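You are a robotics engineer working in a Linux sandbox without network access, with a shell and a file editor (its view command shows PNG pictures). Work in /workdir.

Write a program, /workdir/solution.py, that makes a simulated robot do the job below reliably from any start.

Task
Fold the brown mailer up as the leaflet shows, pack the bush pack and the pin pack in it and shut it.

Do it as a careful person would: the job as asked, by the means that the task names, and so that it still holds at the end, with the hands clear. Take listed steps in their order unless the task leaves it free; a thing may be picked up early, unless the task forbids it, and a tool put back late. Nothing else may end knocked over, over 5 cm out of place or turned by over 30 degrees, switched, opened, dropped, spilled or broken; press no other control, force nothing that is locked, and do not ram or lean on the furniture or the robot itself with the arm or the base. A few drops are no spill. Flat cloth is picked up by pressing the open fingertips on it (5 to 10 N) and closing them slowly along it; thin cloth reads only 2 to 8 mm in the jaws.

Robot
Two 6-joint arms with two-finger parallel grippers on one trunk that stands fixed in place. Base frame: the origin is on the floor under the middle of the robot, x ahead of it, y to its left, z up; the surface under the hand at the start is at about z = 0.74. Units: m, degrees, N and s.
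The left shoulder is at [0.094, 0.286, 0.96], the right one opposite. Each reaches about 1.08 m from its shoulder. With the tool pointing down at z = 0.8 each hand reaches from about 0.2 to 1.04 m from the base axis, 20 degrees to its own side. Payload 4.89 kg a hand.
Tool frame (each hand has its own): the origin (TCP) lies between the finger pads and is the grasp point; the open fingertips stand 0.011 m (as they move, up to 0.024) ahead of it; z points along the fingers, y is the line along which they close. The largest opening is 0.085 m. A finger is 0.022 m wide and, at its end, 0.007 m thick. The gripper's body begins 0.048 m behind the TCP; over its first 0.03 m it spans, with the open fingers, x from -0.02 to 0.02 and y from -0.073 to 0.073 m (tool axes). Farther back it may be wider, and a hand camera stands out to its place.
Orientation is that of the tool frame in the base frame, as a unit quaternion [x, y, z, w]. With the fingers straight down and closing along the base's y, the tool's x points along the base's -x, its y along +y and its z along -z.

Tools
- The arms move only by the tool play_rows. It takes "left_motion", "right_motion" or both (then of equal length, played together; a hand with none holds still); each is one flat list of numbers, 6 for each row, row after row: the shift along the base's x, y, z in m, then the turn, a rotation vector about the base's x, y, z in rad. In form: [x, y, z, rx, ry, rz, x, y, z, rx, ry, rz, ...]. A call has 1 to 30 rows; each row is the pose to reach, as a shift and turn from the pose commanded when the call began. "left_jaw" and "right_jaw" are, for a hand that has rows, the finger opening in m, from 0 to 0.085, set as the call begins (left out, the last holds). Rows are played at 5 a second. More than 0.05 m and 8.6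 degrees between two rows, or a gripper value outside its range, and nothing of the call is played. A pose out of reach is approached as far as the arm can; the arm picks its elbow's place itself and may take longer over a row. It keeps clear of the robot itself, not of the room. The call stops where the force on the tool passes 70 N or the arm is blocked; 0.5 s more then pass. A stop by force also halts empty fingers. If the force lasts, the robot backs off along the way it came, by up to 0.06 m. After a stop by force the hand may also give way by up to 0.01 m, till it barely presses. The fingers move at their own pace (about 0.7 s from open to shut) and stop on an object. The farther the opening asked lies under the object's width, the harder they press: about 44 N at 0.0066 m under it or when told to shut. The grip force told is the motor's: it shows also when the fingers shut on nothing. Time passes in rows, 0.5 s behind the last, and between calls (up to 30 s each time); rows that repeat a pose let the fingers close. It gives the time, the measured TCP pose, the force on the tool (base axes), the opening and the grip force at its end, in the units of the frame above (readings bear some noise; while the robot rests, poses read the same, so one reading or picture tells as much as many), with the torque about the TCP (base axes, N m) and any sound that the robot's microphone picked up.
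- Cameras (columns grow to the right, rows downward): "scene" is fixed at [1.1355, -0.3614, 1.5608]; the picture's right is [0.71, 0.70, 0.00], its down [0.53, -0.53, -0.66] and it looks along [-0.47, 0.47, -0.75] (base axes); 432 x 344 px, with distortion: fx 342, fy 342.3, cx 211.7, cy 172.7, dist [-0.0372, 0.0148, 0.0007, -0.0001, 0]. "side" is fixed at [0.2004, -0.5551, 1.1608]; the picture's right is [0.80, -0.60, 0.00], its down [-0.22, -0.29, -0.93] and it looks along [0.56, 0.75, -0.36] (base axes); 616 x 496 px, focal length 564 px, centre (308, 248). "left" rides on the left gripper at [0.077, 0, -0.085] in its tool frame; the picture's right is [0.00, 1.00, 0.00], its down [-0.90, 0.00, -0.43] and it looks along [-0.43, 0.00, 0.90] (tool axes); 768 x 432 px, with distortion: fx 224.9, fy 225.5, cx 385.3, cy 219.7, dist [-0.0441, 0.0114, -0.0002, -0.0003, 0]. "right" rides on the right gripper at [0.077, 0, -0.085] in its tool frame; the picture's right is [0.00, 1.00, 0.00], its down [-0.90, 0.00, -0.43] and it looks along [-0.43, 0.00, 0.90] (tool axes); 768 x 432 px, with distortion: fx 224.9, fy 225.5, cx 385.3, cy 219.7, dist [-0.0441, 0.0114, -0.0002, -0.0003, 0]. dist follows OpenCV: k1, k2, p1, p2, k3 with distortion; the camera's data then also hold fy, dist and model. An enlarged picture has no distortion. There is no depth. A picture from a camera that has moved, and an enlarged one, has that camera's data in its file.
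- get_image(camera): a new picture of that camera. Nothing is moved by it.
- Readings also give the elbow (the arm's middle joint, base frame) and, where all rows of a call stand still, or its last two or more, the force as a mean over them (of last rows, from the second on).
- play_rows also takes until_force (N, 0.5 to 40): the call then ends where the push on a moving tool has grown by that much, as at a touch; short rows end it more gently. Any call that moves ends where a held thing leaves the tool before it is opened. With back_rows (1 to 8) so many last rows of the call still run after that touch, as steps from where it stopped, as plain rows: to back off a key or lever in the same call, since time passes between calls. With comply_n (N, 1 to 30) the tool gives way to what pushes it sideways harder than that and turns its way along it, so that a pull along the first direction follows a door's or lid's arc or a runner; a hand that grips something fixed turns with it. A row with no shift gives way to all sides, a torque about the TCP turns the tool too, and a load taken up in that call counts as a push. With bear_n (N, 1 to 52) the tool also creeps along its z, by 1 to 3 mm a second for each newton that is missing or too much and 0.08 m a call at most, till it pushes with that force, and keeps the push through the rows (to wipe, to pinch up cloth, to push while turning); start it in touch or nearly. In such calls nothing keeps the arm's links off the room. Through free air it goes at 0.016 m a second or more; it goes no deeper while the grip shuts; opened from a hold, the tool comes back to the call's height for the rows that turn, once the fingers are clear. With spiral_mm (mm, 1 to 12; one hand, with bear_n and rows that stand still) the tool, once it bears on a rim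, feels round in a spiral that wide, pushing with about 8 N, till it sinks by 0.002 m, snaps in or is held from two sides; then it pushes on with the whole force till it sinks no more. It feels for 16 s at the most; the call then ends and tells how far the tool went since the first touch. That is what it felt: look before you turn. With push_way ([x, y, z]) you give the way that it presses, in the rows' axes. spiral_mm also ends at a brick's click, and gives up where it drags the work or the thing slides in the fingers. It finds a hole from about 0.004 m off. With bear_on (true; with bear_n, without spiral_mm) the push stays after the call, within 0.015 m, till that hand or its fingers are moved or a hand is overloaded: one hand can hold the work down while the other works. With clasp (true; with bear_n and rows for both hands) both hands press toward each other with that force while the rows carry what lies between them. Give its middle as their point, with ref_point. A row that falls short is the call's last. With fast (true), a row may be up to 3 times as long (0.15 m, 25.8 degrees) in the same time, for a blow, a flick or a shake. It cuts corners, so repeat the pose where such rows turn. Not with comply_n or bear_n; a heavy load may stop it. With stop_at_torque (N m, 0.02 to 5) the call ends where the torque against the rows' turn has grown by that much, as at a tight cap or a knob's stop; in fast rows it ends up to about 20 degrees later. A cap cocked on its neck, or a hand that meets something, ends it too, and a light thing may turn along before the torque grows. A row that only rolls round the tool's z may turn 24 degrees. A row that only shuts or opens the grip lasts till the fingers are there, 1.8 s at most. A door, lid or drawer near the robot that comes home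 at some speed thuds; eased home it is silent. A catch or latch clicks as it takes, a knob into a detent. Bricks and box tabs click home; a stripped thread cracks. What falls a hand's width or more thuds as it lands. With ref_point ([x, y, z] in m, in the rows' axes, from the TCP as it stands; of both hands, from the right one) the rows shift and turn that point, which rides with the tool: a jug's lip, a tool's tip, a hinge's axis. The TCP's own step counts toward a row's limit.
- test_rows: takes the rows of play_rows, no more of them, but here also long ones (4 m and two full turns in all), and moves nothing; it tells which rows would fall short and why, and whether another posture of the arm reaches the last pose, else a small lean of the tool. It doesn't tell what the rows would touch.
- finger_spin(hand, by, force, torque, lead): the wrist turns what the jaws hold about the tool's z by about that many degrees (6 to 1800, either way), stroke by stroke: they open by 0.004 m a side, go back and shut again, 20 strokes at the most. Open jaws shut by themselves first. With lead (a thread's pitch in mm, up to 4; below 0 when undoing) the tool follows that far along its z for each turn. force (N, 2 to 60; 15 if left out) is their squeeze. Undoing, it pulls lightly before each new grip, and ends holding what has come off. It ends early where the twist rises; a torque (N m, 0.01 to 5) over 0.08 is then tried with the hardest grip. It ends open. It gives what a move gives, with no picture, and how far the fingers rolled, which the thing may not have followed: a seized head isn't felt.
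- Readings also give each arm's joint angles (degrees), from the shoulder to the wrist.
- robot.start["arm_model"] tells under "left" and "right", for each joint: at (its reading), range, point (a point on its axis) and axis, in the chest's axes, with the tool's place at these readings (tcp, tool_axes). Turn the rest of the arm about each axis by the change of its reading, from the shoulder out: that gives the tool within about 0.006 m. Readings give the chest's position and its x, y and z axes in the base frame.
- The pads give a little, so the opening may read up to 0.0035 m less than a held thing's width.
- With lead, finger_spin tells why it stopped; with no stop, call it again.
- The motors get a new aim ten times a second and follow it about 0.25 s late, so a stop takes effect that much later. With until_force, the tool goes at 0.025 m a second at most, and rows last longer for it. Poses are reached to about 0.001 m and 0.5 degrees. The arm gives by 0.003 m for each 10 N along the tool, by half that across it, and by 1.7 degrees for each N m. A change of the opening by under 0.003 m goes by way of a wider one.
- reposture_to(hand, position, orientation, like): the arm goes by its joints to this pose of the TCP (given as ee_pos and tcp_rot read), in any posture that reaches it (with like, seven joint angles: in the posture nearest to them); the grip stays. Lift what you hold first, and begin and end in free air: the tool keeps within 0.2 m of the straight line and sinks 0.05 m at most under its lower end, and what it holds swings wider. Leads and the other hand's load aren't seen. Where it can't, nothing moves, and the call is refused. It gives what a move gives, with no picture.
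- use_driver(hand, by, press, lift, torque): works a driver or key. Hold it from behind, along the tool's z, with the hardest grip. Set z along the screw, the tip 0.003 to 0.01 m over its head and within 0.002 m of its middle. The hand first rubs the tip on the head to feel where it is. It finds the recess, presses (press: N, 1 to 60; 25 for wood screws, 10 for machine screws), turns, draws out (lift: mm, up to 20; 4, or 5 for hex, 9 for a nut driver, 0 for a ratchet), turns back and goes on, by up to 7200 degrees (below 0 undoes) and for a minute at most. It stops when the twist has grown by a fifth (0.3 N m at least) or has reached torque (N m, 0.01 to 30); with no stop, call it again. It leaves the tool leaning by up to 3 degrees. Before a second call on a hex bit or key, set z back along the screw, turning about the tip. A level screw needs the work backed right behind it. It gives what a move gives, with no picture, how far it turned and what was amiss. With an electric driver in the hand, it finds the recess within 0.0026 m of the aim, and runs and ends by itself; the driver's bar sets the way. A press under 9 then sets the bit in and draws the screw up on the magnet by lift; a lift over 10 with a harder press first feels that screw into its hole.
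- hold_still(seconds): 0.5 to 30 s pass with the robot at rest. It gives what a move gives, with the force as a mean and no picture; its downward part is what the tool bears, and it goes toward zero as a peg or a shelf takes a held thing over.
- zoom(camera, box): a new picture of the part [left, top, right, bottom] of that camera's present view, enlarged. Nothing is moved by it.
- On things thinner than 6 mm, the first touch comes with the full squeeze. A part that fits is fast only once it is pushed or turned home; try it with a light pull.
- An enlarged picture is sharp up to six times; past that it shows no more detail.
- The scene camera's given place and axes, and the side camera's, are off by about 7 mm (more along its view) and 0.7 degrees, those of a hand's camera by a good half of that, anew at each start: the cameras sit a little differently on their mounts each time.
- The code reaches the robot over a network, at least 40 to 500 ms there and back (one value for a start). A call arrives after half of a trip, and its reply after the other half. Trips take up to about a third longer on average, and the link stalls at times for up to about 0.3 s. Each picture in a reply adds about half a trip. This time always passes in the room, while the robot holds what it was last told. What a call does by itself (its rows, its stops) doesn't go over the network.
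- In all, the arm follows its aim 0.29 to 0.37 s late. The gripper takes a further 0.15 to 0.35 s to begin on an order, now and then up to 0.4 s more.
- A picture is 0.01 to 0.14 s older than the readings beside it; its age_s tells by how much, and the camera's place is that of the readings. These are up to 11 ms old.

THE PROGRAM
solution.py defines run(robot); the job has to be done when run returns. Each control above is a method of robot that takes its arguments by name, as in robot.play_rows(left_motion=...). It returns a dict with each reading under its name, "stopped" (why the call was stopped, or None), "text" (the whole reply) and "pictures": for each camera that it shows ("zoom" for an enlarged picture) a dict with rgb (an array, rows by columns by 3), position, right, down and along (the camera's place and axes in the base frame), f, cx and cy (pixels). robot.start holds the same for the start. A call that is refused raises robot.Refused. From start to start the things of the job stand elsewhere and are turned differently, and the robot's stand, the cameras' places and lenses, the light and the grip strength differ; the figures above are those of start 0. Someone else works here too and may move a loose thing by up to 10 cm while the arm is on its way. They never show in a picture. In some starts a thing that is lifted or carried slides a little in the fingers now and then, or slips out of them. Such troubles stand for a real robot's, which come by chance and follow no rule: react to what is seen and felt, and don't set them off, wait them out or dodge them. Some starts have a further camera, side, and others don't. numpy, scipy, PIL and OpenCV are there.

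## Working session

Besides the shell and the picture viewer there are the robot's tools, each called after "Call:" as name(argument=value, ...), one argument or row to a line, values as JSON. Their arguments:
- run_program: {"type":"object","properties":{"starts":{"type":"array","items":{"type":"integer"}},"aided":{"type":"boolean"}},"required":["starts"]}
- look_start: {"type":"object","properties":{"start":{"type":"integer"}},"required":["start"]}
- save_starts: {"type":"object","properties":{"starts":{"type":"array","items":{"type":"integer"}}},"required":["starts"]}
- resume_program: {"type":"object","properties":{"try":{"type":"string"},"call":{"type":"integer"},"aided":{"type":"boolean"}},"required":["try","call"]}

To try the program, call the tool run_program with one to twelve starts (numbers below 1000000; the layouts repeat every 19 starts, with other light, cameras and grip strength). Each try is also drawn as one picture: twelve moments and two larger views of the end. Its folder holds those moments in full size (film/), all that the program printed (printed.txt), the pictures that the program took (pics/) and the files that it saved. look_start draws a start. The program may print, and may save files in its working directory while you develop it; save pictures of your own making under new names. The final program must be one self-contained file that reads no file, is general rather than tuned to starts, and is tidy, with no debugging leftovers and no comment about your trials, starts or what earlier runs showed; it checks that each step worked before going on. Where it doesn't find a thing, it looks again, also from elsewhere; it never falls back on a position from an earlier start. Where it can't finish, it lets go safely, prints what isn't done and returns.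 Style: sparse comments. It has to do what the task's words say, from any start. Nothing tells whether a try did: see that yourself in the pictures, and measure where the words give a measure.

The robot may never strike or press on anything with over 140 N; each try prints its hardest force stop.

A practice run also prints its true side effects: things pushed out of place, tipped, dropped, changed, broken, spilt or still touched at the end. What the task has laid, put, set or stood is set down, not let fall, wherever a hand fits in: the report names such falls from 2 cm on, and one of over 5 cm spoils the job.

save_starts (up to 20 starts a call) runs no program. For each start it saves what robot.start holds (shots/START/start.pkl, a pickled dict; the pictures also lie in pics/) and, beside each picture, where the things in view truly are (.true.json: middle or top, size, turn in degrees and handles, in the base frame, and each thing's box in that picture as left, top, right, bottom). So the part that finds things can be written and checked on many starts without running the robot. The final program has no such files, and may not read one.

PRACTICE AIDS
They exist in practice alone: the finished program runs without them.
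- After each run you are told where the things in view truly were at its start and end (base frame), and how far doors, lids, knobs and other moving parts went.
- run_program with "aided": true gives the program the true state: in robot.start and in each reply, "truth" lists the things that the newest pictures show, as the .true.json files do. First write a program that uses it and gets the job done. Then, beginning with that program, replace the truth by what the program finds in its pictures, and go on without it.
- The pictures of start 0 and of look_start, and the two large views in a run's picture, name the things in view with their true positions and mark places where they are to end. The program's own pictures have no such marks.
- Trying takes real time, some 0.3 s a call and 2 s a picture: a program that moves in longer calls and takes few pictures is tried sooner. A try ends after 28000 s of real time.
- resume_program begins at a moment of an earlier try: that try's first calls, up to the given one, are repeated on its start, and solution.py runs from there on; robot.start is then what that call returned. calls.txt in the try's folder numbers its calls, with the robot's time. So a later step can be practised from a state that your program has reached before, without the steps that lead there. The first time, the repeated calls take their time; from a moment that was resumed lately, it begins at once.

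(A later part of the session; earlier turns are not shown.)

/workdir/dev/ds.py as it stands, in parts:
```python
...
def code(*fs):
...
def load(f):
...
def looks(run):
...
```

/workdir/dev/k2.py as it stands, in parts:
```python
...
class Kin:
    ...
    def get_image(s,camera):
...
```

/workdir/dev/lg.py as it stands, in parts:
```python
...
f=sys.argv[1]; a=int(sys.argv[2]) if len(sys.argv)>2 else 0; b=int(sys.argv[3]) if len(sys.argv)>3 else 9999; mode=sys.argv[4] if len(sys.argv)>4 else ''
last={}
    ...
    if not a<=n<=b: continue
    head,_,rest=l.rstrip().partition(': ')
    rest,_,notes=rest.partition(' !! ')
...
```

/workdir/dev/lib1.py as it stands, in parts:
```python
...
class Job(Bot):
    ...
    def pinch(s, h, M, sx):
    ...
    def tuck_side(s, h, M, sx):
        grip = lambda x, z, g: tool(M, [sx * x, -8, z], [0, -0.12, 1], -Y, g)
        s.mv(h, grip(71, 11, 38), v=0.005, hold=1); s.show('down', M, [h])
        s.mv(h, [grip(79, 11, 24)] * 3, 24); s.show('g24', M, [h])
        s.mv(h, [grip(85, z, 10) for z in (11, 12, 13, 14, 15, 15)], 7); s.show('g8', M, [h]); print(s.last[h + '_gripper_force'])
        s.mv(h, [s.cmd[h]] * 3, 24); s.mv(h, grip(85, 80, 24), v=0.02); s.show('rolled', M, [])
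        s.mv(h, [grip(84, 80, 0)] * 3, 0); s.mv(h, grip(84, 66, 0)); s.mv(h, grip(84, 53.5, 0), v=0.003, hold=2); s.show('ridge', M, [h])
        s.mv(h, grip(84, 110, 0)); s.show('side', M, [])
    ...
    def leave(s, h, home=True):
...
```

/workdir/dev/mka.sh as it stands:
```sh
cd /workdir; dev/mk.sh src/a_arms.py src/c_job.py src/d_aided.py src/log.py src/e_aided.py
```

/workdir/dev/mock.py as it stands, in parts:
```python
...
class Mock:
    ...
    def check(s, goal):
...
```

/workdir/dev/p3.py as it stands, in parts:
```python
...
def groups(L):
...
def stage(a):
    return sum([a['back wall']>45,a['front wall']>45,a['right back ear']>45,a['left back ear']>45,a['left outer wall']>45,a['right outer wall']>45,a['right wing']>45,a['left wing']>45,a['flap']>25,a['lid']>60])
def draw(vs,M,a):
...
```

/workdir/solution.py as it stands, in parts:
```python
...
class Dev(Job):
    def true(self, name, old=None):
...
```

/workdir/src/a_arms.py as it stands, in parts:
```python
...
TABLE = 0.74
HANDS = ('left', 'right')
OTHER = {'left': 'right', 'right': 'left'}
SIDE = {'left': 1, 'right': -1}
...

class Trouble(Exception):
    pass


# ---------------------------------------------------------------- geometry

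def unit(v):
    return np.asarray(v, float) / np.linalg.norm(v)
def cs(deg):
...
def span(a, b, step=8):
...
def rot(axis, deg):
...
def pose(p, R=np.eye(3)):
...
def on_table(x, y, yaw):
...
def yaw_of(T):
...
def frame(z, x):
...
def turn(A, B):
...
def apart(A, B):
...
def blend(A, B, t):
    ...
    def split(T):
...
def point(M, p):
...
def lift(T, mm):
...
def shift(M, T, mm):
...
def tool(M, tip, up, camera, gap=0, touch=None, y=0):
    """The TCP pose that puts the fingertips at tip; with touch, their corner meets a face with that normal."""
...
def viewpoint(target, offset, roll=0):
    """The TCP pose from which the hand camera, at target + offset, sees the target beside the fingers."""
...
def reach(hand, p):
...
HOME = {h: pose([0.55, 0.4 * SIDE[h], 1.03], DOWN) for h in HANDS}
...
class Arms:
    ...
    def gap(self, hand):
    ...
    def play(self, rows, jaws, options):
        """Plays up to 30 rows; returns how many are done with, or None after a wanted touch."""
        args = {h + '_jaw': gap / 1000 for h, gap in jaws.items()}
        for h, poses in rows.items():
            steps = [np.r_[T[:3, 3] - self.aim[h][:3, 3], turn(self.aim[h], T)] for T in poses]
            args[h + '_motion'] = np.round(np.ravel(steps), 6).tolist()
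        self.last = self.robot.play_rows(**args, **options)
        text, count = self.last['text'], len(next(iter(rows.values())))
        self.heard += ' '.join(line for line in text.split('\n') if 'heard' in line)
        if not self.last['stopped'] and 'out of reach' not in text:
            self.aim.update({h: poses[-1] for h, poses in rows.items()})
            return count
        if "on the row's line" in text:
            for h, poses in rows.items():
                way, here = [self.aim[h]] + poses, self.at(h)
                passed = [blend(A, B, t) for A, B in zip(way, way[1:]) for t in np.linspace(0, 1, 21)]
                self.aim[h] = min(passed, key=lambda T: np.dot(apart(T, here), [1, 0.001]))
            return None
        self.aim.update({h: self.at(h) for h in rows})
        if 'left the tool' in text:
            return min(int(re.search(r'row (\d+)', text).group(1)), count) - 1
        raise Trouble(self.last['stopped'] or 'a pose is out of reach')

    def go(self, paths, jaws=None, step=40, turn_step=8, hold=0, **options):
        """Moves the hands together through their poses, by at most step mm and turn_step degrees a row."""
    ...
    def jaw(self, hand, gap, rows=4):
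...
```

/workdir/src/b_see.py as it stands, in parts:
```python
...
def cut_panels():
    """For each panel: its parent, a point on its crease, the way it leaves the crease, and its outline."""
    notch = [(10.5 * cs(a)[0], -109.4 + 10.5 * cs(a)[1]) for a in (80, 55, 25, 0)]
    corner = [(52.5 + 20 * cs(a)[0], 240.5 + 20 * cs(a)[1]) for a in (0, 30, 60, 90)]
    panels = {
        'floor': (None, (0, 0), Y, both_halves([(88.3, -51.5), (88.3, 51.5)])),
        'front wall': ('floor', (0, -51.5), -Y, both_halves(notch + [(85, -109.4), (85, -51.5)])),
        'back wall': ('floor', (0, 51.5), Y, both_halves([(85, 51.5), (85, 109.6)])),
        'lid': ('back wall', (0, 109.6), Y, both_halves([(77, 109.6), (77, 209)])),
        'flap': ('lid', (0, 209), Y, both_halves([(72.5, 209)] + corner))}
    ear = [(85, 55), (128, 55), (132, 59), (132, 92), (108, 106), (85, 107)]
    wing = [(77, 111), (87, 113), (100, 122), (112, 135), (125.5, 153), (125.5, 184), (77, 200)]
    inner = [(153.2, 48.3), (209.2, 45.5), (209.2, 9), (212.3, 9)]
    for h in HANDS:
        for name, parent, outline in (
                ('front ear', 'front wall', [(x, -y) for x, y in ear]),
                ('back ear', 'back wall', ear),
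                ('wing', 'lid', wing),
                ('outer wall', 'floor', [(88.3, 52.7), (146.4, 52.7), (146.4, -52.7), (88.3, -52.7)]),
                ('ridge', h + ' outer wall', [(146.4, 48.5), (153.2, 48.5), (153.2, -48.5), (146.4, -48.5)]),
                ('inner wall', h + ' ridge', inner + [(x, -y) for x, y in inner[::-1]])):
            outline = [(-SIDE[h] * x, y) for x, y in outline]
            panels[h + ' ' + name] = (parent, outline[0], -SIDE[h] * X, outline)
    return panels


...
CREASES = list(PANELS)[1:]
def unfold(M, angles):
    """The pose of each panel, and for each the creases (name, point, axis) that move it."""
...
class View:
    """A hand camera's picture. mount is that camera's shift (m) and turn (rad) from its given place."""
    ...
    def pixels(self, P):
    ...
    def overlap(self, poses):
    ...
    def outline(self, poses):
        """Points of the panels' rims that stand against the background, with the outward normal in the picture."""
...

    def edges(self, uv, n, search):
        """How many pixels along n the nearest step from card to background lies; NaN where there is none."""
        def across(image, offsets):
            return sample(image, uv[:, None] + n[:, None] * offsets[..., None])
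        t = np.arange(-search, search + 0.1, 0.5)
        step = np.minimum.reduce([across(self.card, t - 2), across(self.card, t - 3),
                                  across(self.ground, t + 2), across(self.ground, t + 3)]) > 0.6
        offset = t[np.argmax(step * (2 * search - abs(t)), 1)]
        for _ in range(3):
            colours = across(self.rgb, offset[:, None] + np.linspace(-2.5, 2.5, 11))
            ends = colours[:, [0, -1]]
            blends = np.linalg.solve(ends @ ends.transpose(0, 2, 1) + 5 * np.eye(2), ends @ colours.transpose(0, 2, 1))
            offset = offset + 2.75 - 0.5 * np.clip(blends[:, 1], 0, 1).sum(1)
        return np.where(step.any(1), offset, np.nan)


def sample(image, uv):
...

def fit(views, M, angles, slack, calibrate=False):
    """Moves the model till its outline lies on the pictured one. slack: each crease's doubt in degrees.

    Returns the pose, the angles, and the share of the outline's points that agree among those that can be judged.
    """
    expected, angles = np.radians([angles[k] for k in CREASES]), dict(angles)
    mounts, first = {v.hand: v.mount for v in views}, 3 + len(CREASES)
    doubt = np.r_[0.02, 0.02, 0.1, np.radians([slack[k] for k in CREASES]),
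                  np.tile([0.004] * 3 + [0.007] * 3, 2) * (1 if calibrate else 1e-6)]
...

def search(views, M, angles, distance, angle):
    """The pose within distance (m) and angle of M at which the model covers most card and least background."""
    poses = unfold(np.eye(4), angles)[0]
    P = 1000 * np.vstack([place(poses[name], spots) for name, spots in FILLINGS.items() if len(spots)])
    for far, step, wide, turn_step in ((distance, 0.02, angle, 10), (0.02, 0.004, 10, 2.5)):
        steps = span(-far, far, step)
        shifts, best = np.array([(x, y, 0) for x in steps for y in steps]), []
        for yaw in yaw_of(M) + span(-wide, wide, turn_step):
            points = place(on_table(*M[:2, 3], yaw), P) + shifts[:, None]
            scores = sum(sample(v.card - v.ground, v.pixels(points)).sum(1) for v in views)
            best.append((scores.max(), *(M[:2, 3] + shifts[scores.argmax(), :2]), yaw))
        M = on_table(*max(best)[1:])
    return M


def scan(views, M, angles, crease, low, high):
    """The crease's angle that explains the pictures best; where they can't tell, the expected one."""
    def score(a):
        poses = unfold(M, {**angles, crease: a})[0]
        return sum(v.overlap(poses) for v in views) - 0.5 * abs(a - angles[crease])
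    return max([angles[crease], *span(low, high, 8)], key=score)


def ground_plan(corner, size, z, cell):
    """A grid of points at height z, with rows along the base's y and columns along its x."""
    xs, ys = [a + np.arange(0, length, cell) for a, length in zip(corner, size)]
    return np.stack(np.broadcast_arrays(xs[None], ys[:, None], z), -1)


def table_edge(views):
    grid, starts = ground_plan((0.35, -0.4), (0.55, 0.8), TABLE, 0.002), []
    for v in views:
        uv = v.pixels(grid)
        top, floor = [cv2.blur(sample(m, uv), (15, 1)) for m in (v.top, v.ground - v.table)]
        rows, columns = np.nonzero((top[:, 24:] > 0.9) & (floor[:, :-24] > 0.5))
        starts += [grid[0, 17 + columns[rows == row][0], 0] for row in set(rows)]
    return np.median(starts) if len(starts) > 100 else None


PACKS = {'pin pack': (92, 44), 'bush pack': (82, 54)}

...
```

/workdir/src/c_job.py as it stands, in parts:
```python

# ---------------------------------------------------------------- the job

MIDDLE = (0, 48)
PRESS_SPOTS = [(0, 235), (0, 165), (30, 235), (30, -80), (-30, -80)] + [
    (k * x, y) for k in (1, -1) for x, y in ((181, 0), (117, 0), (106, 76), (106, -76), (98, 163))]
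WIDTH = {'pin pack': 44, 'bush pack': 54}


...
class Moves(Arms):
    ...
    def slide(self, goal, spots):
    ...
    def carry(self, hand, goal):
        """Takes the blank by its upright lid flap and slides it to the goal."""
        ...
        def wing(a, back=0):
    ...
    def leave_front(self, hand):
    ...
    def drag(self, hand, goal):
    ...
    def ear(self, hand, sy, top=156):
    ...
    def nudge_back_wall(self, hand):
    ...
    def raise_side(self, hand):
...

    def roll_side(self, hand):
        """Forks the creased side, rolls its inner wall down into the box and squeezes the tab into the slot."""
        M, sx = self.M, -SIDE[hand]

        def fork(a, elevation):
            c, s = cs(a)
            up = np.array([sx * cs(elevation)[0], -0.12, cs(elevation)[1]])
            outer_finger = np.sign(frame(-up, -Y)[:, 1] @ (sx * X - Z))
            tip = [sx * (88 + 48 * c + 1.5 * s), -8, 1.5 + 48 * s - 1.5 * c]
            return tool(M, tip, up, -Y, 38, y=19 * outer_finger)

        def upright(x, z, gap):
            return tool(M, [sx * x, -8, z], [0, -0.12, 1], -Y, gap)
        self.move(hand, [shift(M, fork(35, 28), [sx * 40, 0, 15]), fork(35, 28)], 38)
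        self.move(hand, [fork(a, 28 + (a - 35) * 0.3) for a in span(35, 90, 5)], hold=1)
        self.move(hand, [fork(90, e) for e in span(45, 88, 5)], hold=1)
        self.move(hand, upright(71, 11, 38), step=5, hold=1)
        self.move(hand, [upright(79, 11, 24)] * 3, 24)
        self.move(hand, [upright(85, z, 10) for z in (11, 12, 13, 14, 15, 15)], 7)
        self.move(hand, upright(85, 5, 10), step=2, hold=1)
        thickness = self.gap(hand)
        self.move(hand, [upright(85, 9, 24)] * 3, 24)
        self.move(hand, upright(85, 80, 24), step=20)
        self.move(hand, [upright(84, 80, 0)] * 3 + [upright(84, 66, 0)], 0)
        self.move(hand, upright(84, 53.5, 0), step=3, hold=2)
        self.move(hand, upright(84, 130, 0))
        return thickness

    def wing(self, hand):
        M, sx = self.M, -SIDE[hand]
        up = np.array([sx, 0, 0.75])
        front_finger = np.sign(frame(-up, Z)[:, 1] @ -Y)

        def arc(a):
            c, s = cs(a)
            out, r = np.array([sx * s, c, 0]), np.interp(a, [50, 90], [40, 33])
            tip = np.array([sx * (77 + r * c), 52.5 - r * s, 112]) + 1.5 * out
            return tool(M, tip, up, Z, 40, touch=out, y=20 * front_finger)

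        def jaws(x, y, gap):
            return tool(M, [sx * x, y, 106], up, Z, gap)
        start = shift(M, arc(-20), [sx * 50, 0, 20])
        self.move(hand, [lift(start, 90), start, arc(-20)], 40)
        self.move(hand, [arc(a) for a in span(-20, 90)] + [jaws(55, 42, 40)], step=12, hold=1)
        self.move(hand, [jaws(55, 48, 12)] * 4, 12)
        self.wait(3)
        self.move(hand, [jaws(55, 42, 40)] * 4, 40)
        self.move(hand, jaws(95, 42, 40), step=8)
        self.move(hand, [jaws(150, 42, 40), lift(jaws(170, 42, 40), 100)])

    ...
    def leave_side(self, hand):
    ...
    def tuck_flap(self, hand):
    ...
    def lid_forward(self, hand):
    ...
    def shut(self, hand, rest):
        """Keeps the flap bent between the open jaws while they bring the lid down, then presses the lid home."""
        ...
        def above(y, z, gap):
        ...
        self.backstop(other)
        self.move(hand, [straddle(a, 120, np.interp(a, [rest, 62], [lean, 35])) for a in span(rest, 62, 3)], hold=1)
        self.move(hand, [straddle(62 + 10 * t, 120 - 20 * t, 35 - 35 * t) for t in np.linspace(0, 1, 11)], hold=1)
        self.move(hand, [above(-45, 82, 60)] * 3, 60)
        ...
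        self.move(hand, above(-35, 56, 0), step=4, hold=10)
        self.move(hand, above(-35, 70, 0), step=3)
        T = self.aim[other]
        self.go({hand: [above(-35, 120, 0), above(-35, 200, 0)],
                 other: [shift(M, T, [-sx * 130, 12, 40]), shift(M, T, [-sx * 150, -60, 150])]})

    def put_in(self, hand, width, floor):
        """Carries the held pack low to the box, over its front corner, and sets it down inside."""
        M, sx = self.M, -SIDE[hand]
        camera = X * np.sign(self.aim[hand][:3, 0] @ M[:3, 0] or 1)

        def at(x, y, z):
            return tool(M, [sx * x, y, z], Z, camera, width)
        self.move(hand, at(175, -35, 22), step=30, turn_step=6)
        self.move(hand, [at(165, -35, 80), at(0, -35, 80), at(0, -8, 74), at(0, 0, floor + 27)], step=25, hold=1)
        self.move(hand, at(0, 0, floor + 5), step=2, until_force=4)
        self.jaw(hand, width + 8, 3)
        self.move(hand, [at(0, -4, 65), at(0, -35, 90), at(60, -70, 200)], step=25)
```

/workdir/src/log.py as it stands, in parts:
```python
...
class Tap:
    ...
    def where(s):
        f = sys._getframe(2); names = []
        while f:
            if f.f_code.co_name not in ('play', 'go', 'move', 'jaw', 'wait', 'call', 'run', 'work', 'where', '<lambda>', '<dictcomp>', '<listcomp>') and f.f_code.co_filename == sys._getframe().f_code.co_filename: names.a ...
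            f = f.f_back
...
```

```bash
cd /workdir; cp src/c_job.py src/c_job_031.py; python3 - <<'E'
s=open('src/a_arms.py').read()
s=s.replace('''class Trouble(Exception):
    pass
''','''class Trouble(Exception):
    pass


class Stopped(Trouble):
    pass
''').replace("raise Trouble(self.last['stopped'] or","raise Stopped(self.last['stopped'] or")
open('src/a_arms.py','w').write(s)

s=open('src/b_see.py').read()
a=s.index('def fit('); b=s.index('def search(')
s=s[:a]+'''def fit(views, M, expected, calibrate=False):
    """Moves the model till its outline lies on the pictured one; with calibrate, the cameras' mounts too.

    Returns the pose, the angles, and the share of the outline that agrees in the worst view.
    """
    angles, poses = dict(expected), unfold(M, expected)[0]
    slack = [0.1 if calibrate else 1 if poses[k][2, 2] > 0.99 else 5 for k in CREASES]
    mounts, first = {v.hand: v.mount for v in views}, 3 + len(CREASES)
    doubt = np.r_[0.02, 0.02, 0.1, np.radians(slack), np.tile([0.005] * 3 + [0.007] * 3, 2) * (calibrate or 1e-6)]
    for within in (14, 14, 10, 7, 5, 3, 3, 3):
        poses, chains = unfold(M, angles)
        off = np.r_[0, 0, 0, np.radians([angles[k] - expected[k] for k in CREASES]),
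                    calibrate * np.ravel([mounts.get(h, np.zeros(6)) for h in HANDS])]
        A, b, shares = np.diag(doubt ** -2), -off / doubt ** 2, []
        for v in views:
            names, P, n = v.outline(poses)
            if len(P) == 0:
                continue
            uv, (position, axes) = v.pixels(P), v.camera()
            slope = np.column_stack([np.sum(n * (v.pixels(P + 1e-4 * e) - uv), 1) * 1e4 for e in np.eye(3)])
            J, column = np.zeros((len(P), len(doubt))), first + 6 * HANDS.index(v.hand)
            J[:, :3] = np.c_[slope[:, :2], np.cross(P - M[:3, 3], slope)[:, 2]]
            J[:, column:column + 6] = -np.c_[slope @ axes, np.cross(P - position, slope) @ axes]
            for name in set(names):
                on = names == name
                for crease, at, axis in chains[name]:
                    J[on, 3 + CREASES.index(crease)] = np.cross(P[on] - at, slope[on]) @ axis
            miss = v.edges(uv, n, within)
            weight = np.nan_to_num(1 / (1 + (4 * miss / within) ** 2)) / (0.3 * within) ** 2
            A, b = A + J.T @ (J * weight[:, None]), b + J.T @ (weight * np.nan_to_num(miss))
            inner, outer = [sample(v.card + v.ground, uv + k * n) > 0.6 for k in (-3, 3)]
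            judged = inner & outer | (abs(miss) < 1.5)
            if judged.sum() > 50:
                shares.append(np.mean(abs(miss[judged]) < 1.5))
        step = np.linalg.solve(A, b)
        M = on_table(*(M[:2, 3] + step[:2]), yaw_of(M) + np.degrees(step[2]))
        angles = {k: angles[k] + a for k, a in zip(CREASES, np.degrees(step[3:first]))}
        for h, mount in mounts.items():
            mount += calibrate * step[first:].reshape(2, 6)[HANDS.index(h)]
    return M, angles, min(shares, default=0)


'''+s[b:]
s=s.replace("def edges(self, uv, n, search):","def edges(self, uv, n, within):").replace("np.arange(-search, search + 0.1, 0.5)","np.arange(-within, within + 0.1, 0.5)").replace("(2 * search - abs(t))","(2 * within - abs(t))")
a=s.index('def scan('); b=s.index('def ground_plan(')
s=s[:a]+'''def read_creases(views, M, before, expected):
    """All angles after a fold. Those of the worked creases are the expected ones unless the pictures say otherwise."""
    def score(angles):
        poses = unfold(M, angles)[0]
        surprise = sum(min(60, 20 * abs(angles[k] - a)) + 0.3 * abs(angles[k] - a) for k, a in expected.items())
        return sum(v.overlap(poses) for v in views) - surprise
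    readings = []
    for angles in ({**before, **expected}, before):
        for crease, a in expected.items():
            angles = max(({**angles, crease: b} for b in [a, *range(-32, 121, 8)]), key=score)
        readings.append(angles)
    return max(readings, key=score)


'''+s[b:]
a=s.index('def table_edge('); b=s.index("PACKS = ")
s=s[:a]+'''def table_edge(views):
    """The x that best parts the floor, seen before it, from the table top behind it."""
    grid = ground_plan((0.35, -0.4), (0.55, 0.8), TABLE, 0.002)
    balance = np.cumsum(sum(sample(v.top + v.table - v.ground, v.pixels(grid)).sum(0) for v in views))
    return grid[0, balance.argmin(), 0] if balance.min() < -2000 else None


'''+s[b:]
open('src/b_see.py','w').write(s)

s=open('src/c_job.py').read()
s=s.replace("---------------------------------------------------------------- the job","---------------------------------------------------------------- hand movements")
s=s.replace("WIDTH = {'pin pack': 44, 'bush pack': 54}\n","")
s=s.replace('''PRESS_SPOTS = [(0, 235), (0, 165), (30, 235), (30, -80), (-30, -80)] + [
    (k * x, y) for k in (1, -1) for x, y in ((181, 0), (117, 0), (106, 76), (106, -76), (98, 163))]
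''','').replace("MIDDLE = (0, 48)\n\n\n","")
a=s.index('    def roll_side('); b=s.index('    def wing(self, hand):')
s=s[:a]+'''    def over_side(self, hand, x, z, gap):
        return tool(self.M, [-SIDE[hand] * x, -8, z], [0, -0.12, 1], -Y, gap)

    def roll_side(self, hand):
        """Forks the creased side and rolls its inner wall down into the box."""
        M, sx = self.M, -SIDE[hand]

        def fork(a, elevation):
            c, s = cs(a)
            up = np.array([sx * cs(elevation)[0], -0.12, cs(elevation)[1]])
            outer_finger = np.sign(frame(-up, -Y)[:, 1] @ (sx * X - Z))
            tip = [sx * (88 + 48 * c + 1.5 * s), -8, 1.5 + 48 * s - 1.5 * c]
            return tool(M, tip, up, -Y, 38, y=19 * outer_finger)
        self.move(hand, [shift(M, fork(35, 28), [sx * 40, 0, 15]), fork(35, 28)], 38)
        self.move(hand, [fork(a, 28 + (a - 35) * 0.3) for a in span(35, 90, 5)], hold=1)
        self.move(hand, [fork(90, e) for e in span(45, 88, 5)], hold=1)

    def latch_side(self, hand):
        """Squeezes the double wall together and presses its tab down into the slot."""
        def at(x, z, gap):
            return self.over_side(hand, x, z, gap)
        self.move(hand, at(71, 11, 38), step=5, hold=1)
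        self.move(hand, [at(79, 11, 24)] * 3, 24)
        self.move(hand, [at(85, z, 10) for z in (11, 12, 13, 14, 15, 15)], 7)
        self.move(hand, at(85, 5, 10), step=2, hold=1)
        self.move(hand, [at(85, 9, 24)] * 3, 24)
        self.move(hand, at(85, 80, 24), step=20)
        self.move(hand, [at(84, 80, 0)] * 3 + [at(84, 66, 0)], 0)
        self.move(hand, at(84, 53.5, 0), step=3, hold=2)
        self.move(hand, at(84, 130, 0))

'''+s[b:]
a=s.index("        self.move(hand, above(-35, 70, 0), step=3)")
s=s[:a]+'''        self.move(hand, above(-35, 70, 0), step=3)

        def front(y, z):
            return tool(M, [-sx * 10 + sx * 35, y, z], [0, -0.35, 1], sx * X, touch=-Y)
        self.move(hand, [front(-78, 80), front(-78, 48)], step=15)
        self.move(hand, front(-51, 48), step=4, hold=3)
        self.move(hand, front(-66, 48), step=4)
        T = self.aim[other]
        self.go({hand: [front(-70, 120), above(-35, 200, 0)],
                 other: [shift(M, T, [-sx * 130, 12, 40]), shift(M, T, [-sx * 150, -60, 150])]})

    def put_in(self, hand, width, floor, middle):
        """Carries the held pack low to the box, over its front corner, and sets it down inside."""
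        M, sx = self.M, -SIDE[hand]
        camera = X * np.sign(self.aim[hand][:3, 0] @ M[:3, 0] or 1)

        def at(x, y, z):
            return tool(M, [x, y, z], Z, camera, width)
        self.move(hand, at(sx * 175, -35, 22), step=30, turn_step=6)
        if self.gap(hand) > width - 8:
            self.move(hand, [at(sx * 165, -35, 80), at(middle, -35, 80), at(middle, -8, 74), at(middle, 0, floor + 27)],
                      step=25, hold=1)
            if self.gap(hand) > width - 8:
                self.move(hand, at(middle, 0, floor + 5), step=2, until_force=4)
                self.jaw(hand, width + 7, 3)
            self.move(hand, [at(middle, -4, 65), at(middle, -35, 90)], step=25)
        self.move(hand, [lift(self.aim[hand], 40), at(sx * 110, -70, 200)])
'''
s=s.replace("-sx * 10 + sx * 35","sx * 25")
open('src/c_job.py','w').write(s)
E
cat > src/d_job.py <<'E'


# ---------------------------------------------------------------- the job

MIDDLE = (0, 48)
PRESS_SPOTS = [(0, 235), (0, 165), (30, 235), (30, -80), (-30, -80)] + [
    (k * x, y) for k in (1, -1) for x, y in ((181, 0), (117, 0), (106, 76), (106, -76), (98, 163))]
FROM_ABOVE = [(-0.13, 0.16, 0.30), (-0.17, 0.12, 0.36), (-0.05, 0.22, 0.36)]
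FROM_THE_SIDE = [(-0.08, 0.27, 0.17), (-0.14, 0.25, 0.22), (-0.13, 0.16, 0.30)]


class Job(Moves):
    def __init__(self, robot):
        super().__init__(robot)
        self.mounts = {h: np.zeros(6) for h in HANDS}
        self.angles = self.seen = dict.fromkeys(CREASES, 0)
        self.M = self.edge = self.holder = None
        self.views, self.packs = [], {}

    # looking

    def photograph(self, poses):
        self.go(poses, dict.fromkeys(poses, 85), hold=2)
        for h in poses:
            self.aim[h] = blend(self.aim[h], self.at(h), 0.25)
        return [View(self.robot.get_image(camera=h)['pictures'][h], h, self.mounts[h]) for h in poses]

    def survey(self):
        """Finds the flat blank, the table's edge and the packs, and calibrates the hand cameras on the blank."""
        for x, height in ((0.75, 0.36), (0.68, 0.42), (0.82, 0.42)):
            for mount in self.mounts.values():
                mount[:] = 0
            views = self.photograph({h: viewpoint([x, 0.2 * k, TABLE], [-0.15, 0.1 * k, height]) for h, k in SIDE.items()})
            M = search(views, on_table(0.77, 0, 0), self.angles, 0.36, 180)
            middle = np.clip(point(M, MIDDLE), [0.6, -0.1, 0], [0.88, 0.1, 1])
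            for h, k in SIDE.items():
                self.move(OTHER[h], HOME[OTHER[h]])
                for offset, roll in (([-0.05, 0.05 * k, 0.27], 70), ([-0.1, 0.16 * k, 0.3], 0), ([-0.16, -0.03 * k, 0.24], -70)):
                    views += self.photograph({h: viewpoint(middle, offset, roll * k)})
            self.move('right', HOME['right'])
            self.M, _, share = fit(views, search(views, M, self.angles, 0.04, 20), self.angles, calibrate=True)
            self.views, self.edge = views, table_edge(views)
            if share > 0.75 and self.edge:
                break
        else:
            raise Trouble('the flat mailer was not found')
        for name in PACKS:
            score, P = max((find_pack(v, name, np.array([0.8, 0]), 0.65) for v in views), key=lambda found: found[0])
            self.packs[name] = P if score > 0.4 else self.find(name)

    def look(self, expected=None, offsets=FROM_ABOVE):
        """Measures the mailer with the free hands. expected: the angles of the creases that were just worked."""
        expected = expected or {}
        flat = self.angles['back wall'] < 20 and not expected
        target = point(self.M, MIDDLE) if flat else self.M[:3, 3] + [0.02, 0, 0.03]
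        for x, y, z in offsets:
            views = self.photograph({h: viewpoint(target, [x, y * SIDE[h], z]) for h in HANDS if h != self.holder})
            hoped = {**self.angles, **expected}
            for guess, distance in ((hoped, 0), (hoped, 0.16), (self.angles, 0.16)):
                M = fit(views, search(views, self.M, guess, distance, 70) if distance else self.M, guess)[0]
                angles = read_creases(views, M, self.angles, expected)
                M, seen, share = fit(views, M, angles)
                if share > 0.78:
                    self.M, self.angles, self.seen, self.views = M, angles, seen, views
                    return
        raise Trouble('the mailer could not be made out')

    def nearer_hand(self, p):
        return 'left' if p[1] > point(self.M, MIDDLE)[1] else 'right'

    def find(self, name):
        """Looks for a pack on the table: where it was last seen, then from higher up, then all over."""
        sweep = [np.array([self.edge + 0.18, y, TABLE]) for y in (-0.45, -0.2, 0.2, 0.45)]
        stands = [(p, 0.36) for p in (sweep if name == 'pin pack' else sweep[::-1])]
        if name in self.packs:
            stands = [(self.packs[name][:3, 3], height) for height in (0.22, 0.34)] + stands
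        for p, height in stands:
            hand = self.nearer_hand(p)
            self.move(OTHER[hand], HOME[OTHER[hand]])
            view, = self.photograph({hand: viewpoint(p, [-0.3 * height, 0.1 * height * SIDE[hand], height])})
            score, P = find_pack(view, name, p, 0.3)
            if score > 0.4:
                self.packs[name] = P
                return P
        raise Trouble('the %s was not found' % name)

    def in_box(self, name, floor):
        """The pack's place along the box if the last pictures show it inside, else None."""
        score, P = max((find_pack(v, name, self.M[:3, 3], 0.07, floor) for v in self.views), key=lambda found: found[0])
        x, y = 1000 * (np.linalg.inv(self.M) @ P)[:2, 3]
        return x if score > 0.3 and abs(x) < 55 and abs(y) < 35 else None

    # trying

    def back_off(self, hand):
        """Sets down what the hand carries, lets go and draws back."""
        self.aim[hand] = self.at(hand)
        if self.gap(hand) > 35 and self.last[hand + '_gripper_force'] > 15:
            self.move(hand, lift(self.aim[hand], 1000 * (TABLE + 0.028 - self.aim[hand][2, 3])), step=5, until_force=5)
        if self.gap(hand) > 1.5:
            self.jaw(hand, min(self.gap(hand) + 12, 85), 3)
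        if self.aim[hand][2, 3] < TABLE + 0.23:
            T = self.aim[hand] @ pose([0, 0, -0.07])
            self.move(hand, [T, lift(T, max(0, 1000 * (TABLE + 0.26 - T[2, 3])))], step=25)
        self.move(hand, HOME[hand])

    def attempt(self, what, action, check, tries=3):
        for _ in range(tries):
            try:
                action()
            except Stopped:
                for hand in HANDS:
                    if hand != self.holder:
                        self.back_off(hand)
            if check():
                return
        raise Trouble('could not ' + what)

    def fold(self, action, expected, least, most=125):
        """Repeats the action till the first of the expected creases is seen between least and most."""
        crease = next(iter(expected))

        def stands():
            self.look(expected)
            return least < self.seen[crease] < most
        self.attempt('fold the ' + crease, action, stands)

    def lies_at(self, goal, distance, angle):
        off = apart(self.M, goal)
        return off[0] < distance and off[1] < angle

    # the packs

    def take(self, name):
        """Picks a pack up from the table; returns the hand that holds it."""
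        width = PACKS[name][1]
        for _ in range(5):
            P = self.find(name)
            hand = self.nearer_hand(P[:3, 3])

            def grip():
                camera = X * np.sign(P[:3, 0] @ self.aim[hand][:3, 0] or 1)
                return tool(P, [0, 0, 7], Z, camera, width)
            view, = self.photograph({hand: lift(grip(), 45)})
            before, (score, P) = P, find_pack(view, name, P[:3, 3], 0.14)
            if score > 0.35:
                self.packs[name] = P
            if score > 0.35 and apart(before, P)[0] < 0.015:
                self.move(hand, lift(grip(), 25), width + 26)
                self.move(hand, grip(), step=10, until_force=12)
                if apart(self.at(hand), grip())[0] < 0.006:
                    self.jaw(hand, 0)
                    if abs(self.gap(hand) - width) < 5:
                        self.move(hand, lift(self.aim[hand], 12), step=10, hold=1)
                        if self.gap(hand) > width - 8:
                            return hand
                self.jaw(hand, 85)
            self.move(hand, lift(self.aim[hand], 60))
        raise Trouble('could not pick up the ' + name)

    def set_aside(self, name, zones, views):
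        """Moves a pack that lies in the zones (middle, radius) to bare table outside them."""
        here = self.packs[name][:3, 3]
        hand = self.nearer_hand(here)

        def room(p):
            return min(np.hypot(*(p - middle)[:2]) - radius for middle, radius in zones)

        def bare(p):
            ring = p + [[0.06 * cs(a)[0], 0.06 * cs(a)[1], 0] for a in range(0, 360, 30)]
            seen = sum(sample(v.table, v.pixels(ring)) for v in views) > 0.5
            return np.all(seen | (np.linalg.norm(ring - here, axis=1) < 0.08))
        spots = [np.array([self.edge + x, SIDE[hand] * y, TABLE]) for x in span(0.1, 0.3, 0.02) for y in span(0.3, 0.56, 0.02)]
        spots = [p for p in spots if reach(hand, p) < 0.86 and bare(p)] or [here]
        enough = min(0, max(map(room, spots)))
        spot = min((p for p in spots if room(p) >= enough), key=lambda p: np.linalg.norm(p - here))

        def shift_pack():
            h = self.take(name)
            T = lift(self.aim[h], -12)
            goal = pose([*spot[:2], T[2, 3]], T[:3, :3])
            self.move(h, [lift(goal, 12), lift(goal, 0.5)], step=25, hold=1)
            self.packs[name] = on_table(*spot[:2], 0)
            self.jaw(h, PACKS[name][1] + 26, 3)
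            self.move(h, lift(goal, 60))
        if room(here) < enough - 0.005:
            self.attempt('set the %s aside' % name, shift_pack, lambda: room(self.find(name)[:3, 3]) > enough - 0.015)

    def pack(self, name, floor, middle):
        def put():
            hand = self.take(name)
            self.put_in(hand, PACKS[name][1], floor, middle)

        def inside():
            for offsets in (FROM_ABOVE, [(-0.06, 0.13, 0.34)]):
                self.look(offsets=offsets)
                if self.in_box(name, floor) is not None:
                    return True
        self.attempt('pack the ' + name, put, inside, 4)
        return np.clip(self.in_box(name, floor), -25, 25)

    # placing and holding the mailer

    def can_slide(self, goal, spots):
        for t in np.linspace(0, 1, 5):
            at = {h: point(blend(self.M, goal, t), p) for h, p in spots.items()}
            if any(p[0] < self.edge + 0.025 or reach(h, p) > 0.9 for h, p in at.items()):
                return False
            if len(at) == 2 and at['left'][1] - at['right'][1] < 0.18:
                return False
        return point(goal, MIDDLE)[0] > self.edge + 0.03

    def steer(self, goal, hub):
        """Slides the flat blank under the fingertips to the goal, turning it about the hub on the way."""
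        def about_hub(R):
            return pose(hub - point(pose([0, 0, 0], R), MIDDLE), R)
        pairs = [{'left': p, 'right': q} for p in PRESS_SPOTS for q in PRESS_SPOTS if np.hypot(*np.subtract(p, q)) > 230]
        pairs.sort(key=lambda spots: -np.hypot(*np.subtract(*spots.values())))
        singles = [{h: p} for p in [(0, 0), (0, 80), (0, -80), (117, 0), (-117, 0), (0, 160)] for h in HANDS]

        def one_slide():
            R, angle = self.M[:3, :3], apart(self.M, goal)[1]
            way = np.sign(turn(self.M, goal)[2])
            moves = [(goal, pairs)] + [(about_hub(rot(Z, way * a) @ R), pairs) for a in np.arange(min(angle, 70), 10, -5)]
            if np.linalg.norm(point(self.M, MIDDLE) - hub) > 0.06 and angle > 15:
                moves = []
            moves.append((about_hub(R), singles))
            move = next(((T, spots) for T, choices in moves for spots in choices if self.can_slide(T, spots)), None)
            if move is None:
                raise Trouble('the flat mailer is out of reach')
            self.slide(*move)

        def there():
            self.look()
            return self.lies_at(goal, 0.006, 3)
        if not there():
            self.attempt('slide the flat mailer into place', one_slide, there, 14)

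    def hold(self, hand, pinch, leave, thickness):
        """Pinches a wall with the hand; then the other hand, if it held the box, lets go."""
        def holds():
            if abs(self.gap(hand) - thickness) < 0.6 * thickness:
                return True
            leave(hand)
            self.look()
        self.move(OTHER[hand], self.aim[OTHER[hand]] if self.holder else HOME[OTHER[hand]])
        self.attempt('take hold of the mailer', lambda: pinch(hand), holds)
        if self.holder:
            self.leave_front(self.holder)
        self.holder = hand

    def hold_at(self, hand, goal):
        """Holds the box by its front wall and drags it to the goal."""
        def bring():
            if self.holder == hand and self.gap(hand) < 1.2:
                self.holder = None
                self.leave_front(hand)
                self.look()
            if self.holder != hand:
                self.hold(hand, self.pinch_front, self.leave_front, 3)
            self.drag(hand, goal)

        def there():
            self.look()
            return self.lies_at(goal, 0.008, 4) and self.gap(hand) > 1.2
        self.attempt('drag the mailer into place', bring, there, 4)

    # folding

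    def fold_ears(self, hand):
        ears = {hand + ' back ear': 1, hand + ' front ear': -1}

        def fold_them():
            for name, sy in ears.items():
                if self.seen[name] < 45:
                    self.ear(hand, sy)

        def folded():
            self.look(dict.fromkeys(ears, 90))
            return min(self.seen[name] for name in ears) > 45
        self.attempt('fold the %s ears' % hand, fold_them, folded)

    def fold_side(self, hand):
        creases = [hand + part for part in (' outer wall', ' ridge', ' inner wall')]
        self.heard = ''

        def fold_it():
            if self.seen[creases[0]] < 25:
                self.raise_side(hand)
            if self.seen[creases[0]] < 80:
                self.roll_side(hand)
            else:
                self.move(hand, [self.over_side(hand, 71, z, 38) for z in (150, 70)], 38)
            self.latch_side(hand)

        def latched():
            self.look(dict.fromkeys(creases, 90))
            if self.seen[creases[0]] < 80:
                self.heard = ''
            return 'click' in self.heard
        self.attempt('latch the %s side wall' % hand, fold_it, latched, 4)

    def fold_up(self):
        edge = self.edge
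        flat = on_table(edge + 0.048, np.interp(edge, [0.55, 0.6, 0.65, 0.7], [-0.24, -0.18, -0.1, -0.06]), 0)
        hub, aside = np.array([edge + 0.105, -0.03, TABLE]), np.interp(edge, [0.55, 0.6], [0.08, 0])
        facing = on_table(min(edge + 0.075, 0.745), 0, -90)
        overhung = {h: on_table(edge + 0.019, -SIDE[h] * aside, -90) for h in HANDS}
        packing = on_table(min(edge + 0.11, 0.775), 0.08, -90)
        start, views = point(self.M, MIDDLE), self.views
        zones = [(hub + t * (start - hub), 0.29) for t in span(0, 1, 0.25)] + [(T[:3, 3], 0.33) for T in overhung.values()]
        zones += [(flat[:3, 3], 0.24), (point(flat, (190, 0)), 0.14), (packing[:3, 3], 0.25)]
        for name in PACKS:
            self.set_aside(name, zones, views)
        self.steer(flat, hub)
        self.fold(self.back_wall, {'back wall': 91, 'left back ear': -25, 'right back ear': -25}, 79, 103)

        def turn_round():
            self.move('left', HOME['left'])
            self.carry('right', facing)

        def turned():
            self.look()
            return self.lies_at(facing, 0.012, 5)
        self.attempt('turn the mailer round', turn_round, turned, 4)
        self.fold(self.front_wall, {'front wall': 91, 'left front ear': -25, 'right front ear': -25}, 79, 103)
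        self.hold_at('left', on_table(edge + 0.019, 0, -90))
        self.fold_ears('right')
        self.hold_at('right', overhung['left'])
        self.fold_ears('left')
        self.fold(lambda: self.nudge_back_wall('left'), {'back wall': 91}, 84, 100)
        self.fold_side('left')
        self.hold_at('left', overhung['right'])
        self.fold_side('right')
        self.hold_at('left', packing)
        self.fold(lambda: self.wing('right'), {'right wing': 93}, 75)
        self.hold('right', self.pinch_side, self.leave_side, 9)
        self.look()
        self.fold(lambda: self.wing('left'), {'left wing': 93}, 75)
        self.fold(lambda: self.tuck_flap('left'), {'flap': 48, 'lid': -18}, 30)
        self.move('left', HOME['left'])
        self.leave_side('right')
        self.holder = None
        self.look()

    def fill(self):
        middle = self.pack('pin pack', 3, 0)
        self.pack('bush pack', 19, middle)

    def close(self):
        def shut_it():
            self.hold('right', self.pinch_side, self.leave_side, 9)
            self.fold(lambda: self.lid_forward('left'), {'lid': 3, 'flap': 42}, -7, 15)
            self.holder = None
            self.shut('left', self.seen['lid'] + self.seen['back wall'] - 90)

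        def is_shut():
            self.look({'lid': 90, 'flap': 89}, FROM_THE_SIDE)
            return self.angles['lid'] > 82 and self.angles['flap'] > 80
        self.attempt('shut the lid', shut_it, is_shut, 1)
E
cat > src/f_run.py <<'E'


def run(robot):
    job = Job(robot)
    steps = [('finding the things', job.survey), ('folding the mailer', job.fold_up),
             ('packing it', job.fill), ('shutting it', job.close)]
    try:
        while steps:
            steps[0][1]()
            steps.pop(0)
    except (Trouble, robot.Refused) as trouble:
        print('Not done: %s (%s).' % (', '.join(name for name, _ in steps), trouble))
    for hand in sorted(HANDS, key=lambda h: h == job.holder):
        try:
            job.back_off(hand)
        except (Trouble, robot.Refused) as trouble:
            print('The %s hand could not draw back (%s).' % (hand, trouble))
E
cat > src/g_dev.py <<'E'
_run, _Job = run, Job
class Job(_Job):
    def __init__(s, robot): robot.job = s; super().__init__(robot)
    def say(s, t): s.robot.f.write('%d # %s\n' % (s.robot.n, t)); s.robot.f.flush()
    def look(s, expected=None, offsets=FROM_ABOVE):
        n = s.robot.n; del SHARES[:]
        try: super().look(expected, offsets)
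        finally:
            t = s.robot.known.get('brown mailer'); e = ''
            if t: e = 'err %.1f,%.1f,%.1f' % (*(1000 * s.M[:2, :2].T @ (s.M[:2, 3] - t['centre'][:2])), (yaw_of(s.M) - t['yaw'] + 180) % 360 - 180)
            s.say('look %.3f,%.3f,%.1f %s q %s %s' % (*s.M[:2, 3], yaw_of(s.M), e, ','.join('%.2f' % q for q in SHARES[1::2]), ' '.join('%s=%.0f/%.0f' % (''.join(w[0] for w in k.split()), s.angles[k], s.seen[k]) for k in dict.fromkeys(['back wall', 'front wall', *(expected or {})]) if k in (expected or {}) or s.angles[k])))
    def attempt(s, what, action, check, tries=3):
        count = [0]
        def act():
            count[0] += 1
            if count[0] > 1 and 'slide' not in what: print('retry', s.robot.n, what); s.say('RETRY ' + what)
            try: action()
            except Stopped as e: print('stopped', s.robot.n, what, str(e)[:80]); raise
        return super().attempt(what, act, check, tries)
    def survey(s):
        super().survey(); s.say('survey edge %.3f q %s %s' % (s.edge, SHARES, [np.round(1000 * m, 1).tolist() for m in s.mounts.values()]))
SHARES = []; _fit, _find_pack = fit, find_pack
def fit(*a, **k):
    r = _fit(*a, **k); SHARES.append(round(float(r[2]), 2)); return r
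def find_pack(view, name, around, radius, floor=0):
    score, P = _find_pack(view, name, around, radius, floor); t = TAP.known.get(name)
    TAP.job.say('%s %.2f %.3f,%.3f,%.0f%s' % (name, score, *P[:2, 3], yaw_of(P), ' err %.0f' % (1000 * np.hypot(*(P[:2, 3] - t['centre'][:2]))) if t else '')); return score, P
def run(robot):
    global TAP
    TAP = Tap(robot); _run(TAP)
E
echo 'cd /workdir; dev/mk.sh src/a_arms.py src/b_see.py src/c_job.py src/d_job.py src/f_run.py src/log.py src/g_dev.py' > dev/mkd.sh
echo 'cd /workdir; dev/mk.sh src/a_arms.py src/b_see.py src/c_job.py src/d_job.py src/f_run.py' > dev/mkf.sh
sed -i "s/'where', '<lambda>'/'where', 'attempt', 'act', 'fold', '<genexpr>', '<lambda>'/" src/log.py
python3 - <<'E'
s=open('/workdir/dev/lg.py').read()
s=s.replace("    head,_,rest=","    if l.split()[1]=='#':\n        if 'n' not in mode: print(l.rstrip())\n        continue\n    if mode=='#': continue\n    head,_,rest=")
open('/workdir/dev/lg.py','w').write(s)
E
sh dev/mkd.sh; wc -l solution.py; python3 -m pyflakes solution.py 2>&1 | head
cat > dev/p6.py <<'E'
from ds import *
import time,pickle,sys
import p3
globals().update(code('a_arms.py','b_see.py'))
MO=pickle.load(open('mounts.pkl','rb')); flat=dict.fromkeys(CREASES,0)
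EXP=[{'back wall': 91, 'left back ear': -25, 'right back ear': -25},{'front wall': 91, 'left front ear': -25, 'right front ear': -25},{'right back ear':90,'right front ear':90},{'left back ear':90,'left front ear':90},
 {'left outer wall':90,'left ridge':90,'left inner wall':90},{'right outer wall':90,'right ridge':90,'right inner wall':90},{'right wing':93},{'left wing':93},{'flap':48,'lid':-18},{'lid':90,'flap':89}]
for run in sys.argv[1:]:
    L=looks(run); mo={h:np.zeros(6) for h in HANDS}; vs=[View(load(l['file']),l['camera'],mo[l['camera']]) for l in L[:8]]; t0=time.process_time()
    M=search(vs[:2],on_table(.77,0,0),flat,.36,180); M,_,q=fit(vs,search(vs,M,flat,.04,20),flat,True); print(run,'q %.2f'%q,'edge %.3f'%table_edge(vs),'%.1fs'%(time.process_time()-t0))
    for g in p3.groups(L):
        l=g[-1]; t=l['known']['brown mailer']; M0=on_table(*t['centre'][:2],t['yaw']); true={k:l['angles'].get(k,0) for k in CREASES}; st=p3.stage(true)
        vs=[View(load(x['file']),x['camera'],mo[x['camera']]) for x in g]; before=dict(flat)
        for e in EXP[:max(st-1,0)]: before.update(e)
        # the fold just made must be confirmed; the next one, not made, must be denied
        out=''
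        for b,e in ([(before,EXP[st-1])] if st else [])+([({**before,**(EXP[st-1] if st else {})},EXP[st])] if st<10 else []):
            t0=time.process_time(); M=fit(vs,M0,{**b,**e})[0]; a=read_creases(vs,M,b,e); M,seen,q=fit(vs,M,a)
            out+=' | '+' '.join('%.0f/%.0f(%.0f)'%(a[k],seen[k],true[k]) for k in e)+' q%.2f e%.1f'%(q,1000*apart(M,M0)[0])
        if st or l is L[9]: print(' ',st,''.join(x['camera'][0] for x in g),out,'%.1fs'%(time.process_time()-t0))
E
cd dev; python3 p6.py 031_start2 028_start11
```

```text
1230 solution.py
python3.13: No module named pyflakes
031_start2 q 0.98 edge 0.600 5.2s
  1 lr  | 91/94(93) -32/-31(-31) -25/-31(-31) q0.97 e1.3 | 0/-0(-0) 0/-0(0) -8/-7(0) q0.97 e1.2 1.1s
  1 lr  | 88/90(90) -25/-31(-31) -25/-31(-31) q0.99 e0.3 | 0/0(0) -8/-7(0) 0/0(0) q0.98 e0.3 1.1s
  2 lr  | 112/110(89) 0/-3(-17) 0/-3(-17) q0.92 e0.5 | -32/-32(-31) 90/90(-17) q0.91 e0.5 1.0s
  2 r  | 120/121(90) -25/-25(-17) -25/-23(-17) q0.99 e1.6 | -32/-32(-31) 90/90(-17) q0.98 e1.6 0.5s
  3 r  | 90/90(90) 90/90(91) q0.99 e1.2 | -32/-31(-31) 90/90(-17) q0.99 e1.2 0.6s
  3 l  | 90/92(90) 90/90(91) q0.95 e0.3 | -32/-31(-31) 90/90(-17) q0.94 e0.3 0.5s
  4 l  | 90/90(89) 90/90(92) q0.96 e0.4 | -8/-6(0) 16/16(-0) 8/2(-0) q0.94 e0.7 0.6s
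  5 l  | 90/90(90) 90/90(94) 90/90(86) q0.96 e0.6 | 90/96(1) 90/90(-0) 90/90(0) q0.94 e0.6 0.6s
  5 r  | 90/90(90) 90/90(94) 90/90(86) q1.00 e1.7 | 0/2(1) 0/0(-0) 0/0(0) q1.00 e1.7 0.7s
  6 r  | 90/90(90) 90/90(95) 90/90(84) q1.00 e1.5 | -16/-3(0) q1.00 e1.5 0.4s
  6 r  | 90/90(90) 90/90(95) 90/90(84) q0.97 e1.1 | -16/-2(0) q0.96 e1.2 0.5s
  7 r  | 93/94(92) q1.00 e0.9 | -8/1(1) q1.00 e0.9 0.3s
  7 l  | 112/92(91) q0.93 e0.4 | -16/-2(1) q0.92 e0.4 0.3s
  8 l  | 93/94(93) q0.94 e0.5 | -8/1(1) 0/-1(-1) q0.94 e0.5 0.5s
  9 lr  | 40/49(48) -24/-17(-17) q0.98 e0.3 | -24/-18(-17) 48/49(48) q0.98 e0.3 0.8s
  9 lr  | 32/49(48) -18/-17(-17) q0.98 e1.1 | -24/-18(-17) 48/49(48) q0.97 e1.1 0.8s
  9 lr  | 32/49(48) -18/-17(-17) q0.98 e0.4 | -24/-18(-17) 48/49(48) q0.97 e0.4 0.9s
  9 l  | 120/116(40) 8/2(3) q0.93 e1.1 | 0/2(3) 120/116(40) q0.93 e1.0 0.5s
  10 lr  | 90/83(91) 89/91(88) q0.89 e3.0 0.9s
028_start11 q 0.96 edge 0.600 3.7s
  1 lr  | 88/94(93) -32/-31(-30) -25/-30(-30) q0.97 e0.7 | 8/5(-0) 0/-0(0) -8/-3(0) q0.97 e0.7 1.2s
  1 lr  | 88/90(90) -25/-30(-30) -25/-30(-30) q0.97 e1.0 | 0/-0(0) 0/-0(0) 8/8(0) q0.97 e1.0 1.1s
  2 lr  | 91/91(91) -25/-23(-25) -24/-23(-25) q0.94 e0.8 | -32/-30(-30) 90/90(-25) q0.91 e0.8 0.9s
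  2 r  | 91/91(91) -25/-26(-25) -24/-24(-25) q0.93 e0.8 | -32/-31(-30) 90/87(-25) q0.94 e0.9 0.5s
  3 r  | 90/90(87) 90/90(92) q0.93 e1.4 | -32/-30(-30) 90/90(-25) q0.91 e1.3 0.5s
  3 l  | 90/88(87) 90/90(92) q0.93 e0.6 | -32/-31(-30) 90/90(-25) q0.92 e0.6 0.5s
  4 l  | 90/90(89) 90/90(91) q0.98 e0.6 | 0/2(0) 0/0(0) 0/0(-0) q0.98 e0.6 0.8s
  5 l  | 48/51(51) 40/31(56) 90/85(60) q0.97 e0.3 | -8/-7(0) 8/8(-0) 0/0(0) q0.77 e0.6 0.7s
  5 r  | 48/47(49) 90/82(56) 90/89(60) q0.94 e1.1 | 0/3(0) -8/-7(-0) 0/1(0) q0.91 e0.8 0.6s
  6 r  | 90/90(90) 90/90(92) 90/90(87) q0.92 e0.7 | -16/-2(0) q0.89 e0.8 0.3s
  6 r  | 90/91(90) 90/90(92) 90/90(87) q0.91 e0.5 | -16/-2(0) q0.90 e0.4 0.3s
  7 r  | 93/95(92) q0.91 e0.4 | -8/1(2) q0.90 e0.4 0.3s
  7 l  | 93/90(92) q0.75 e0.6 | -8/0(2) q0.76 e0.6 0.3s
  7 l  | 93/91(92) q0.67 e0.3 | 93/94(94) q0.77 e0.3 0.4s
  8 lr  | 120/103(92) q0.62 e0.3 | 32/50(49) -18/-19(-18) q0.81 e0.3 0.8s
  8 lr  | 104/109(92) q0.08 e3.5 | 120/120(49) -32/-35(-18) q0.03 e26.4 0.8s
  9 lr  | 104/103(49) 16/17(-14) q0.11 e21.3 | 8/13(-14) 104/104(49) q0.11 e20.8 0.8s
```

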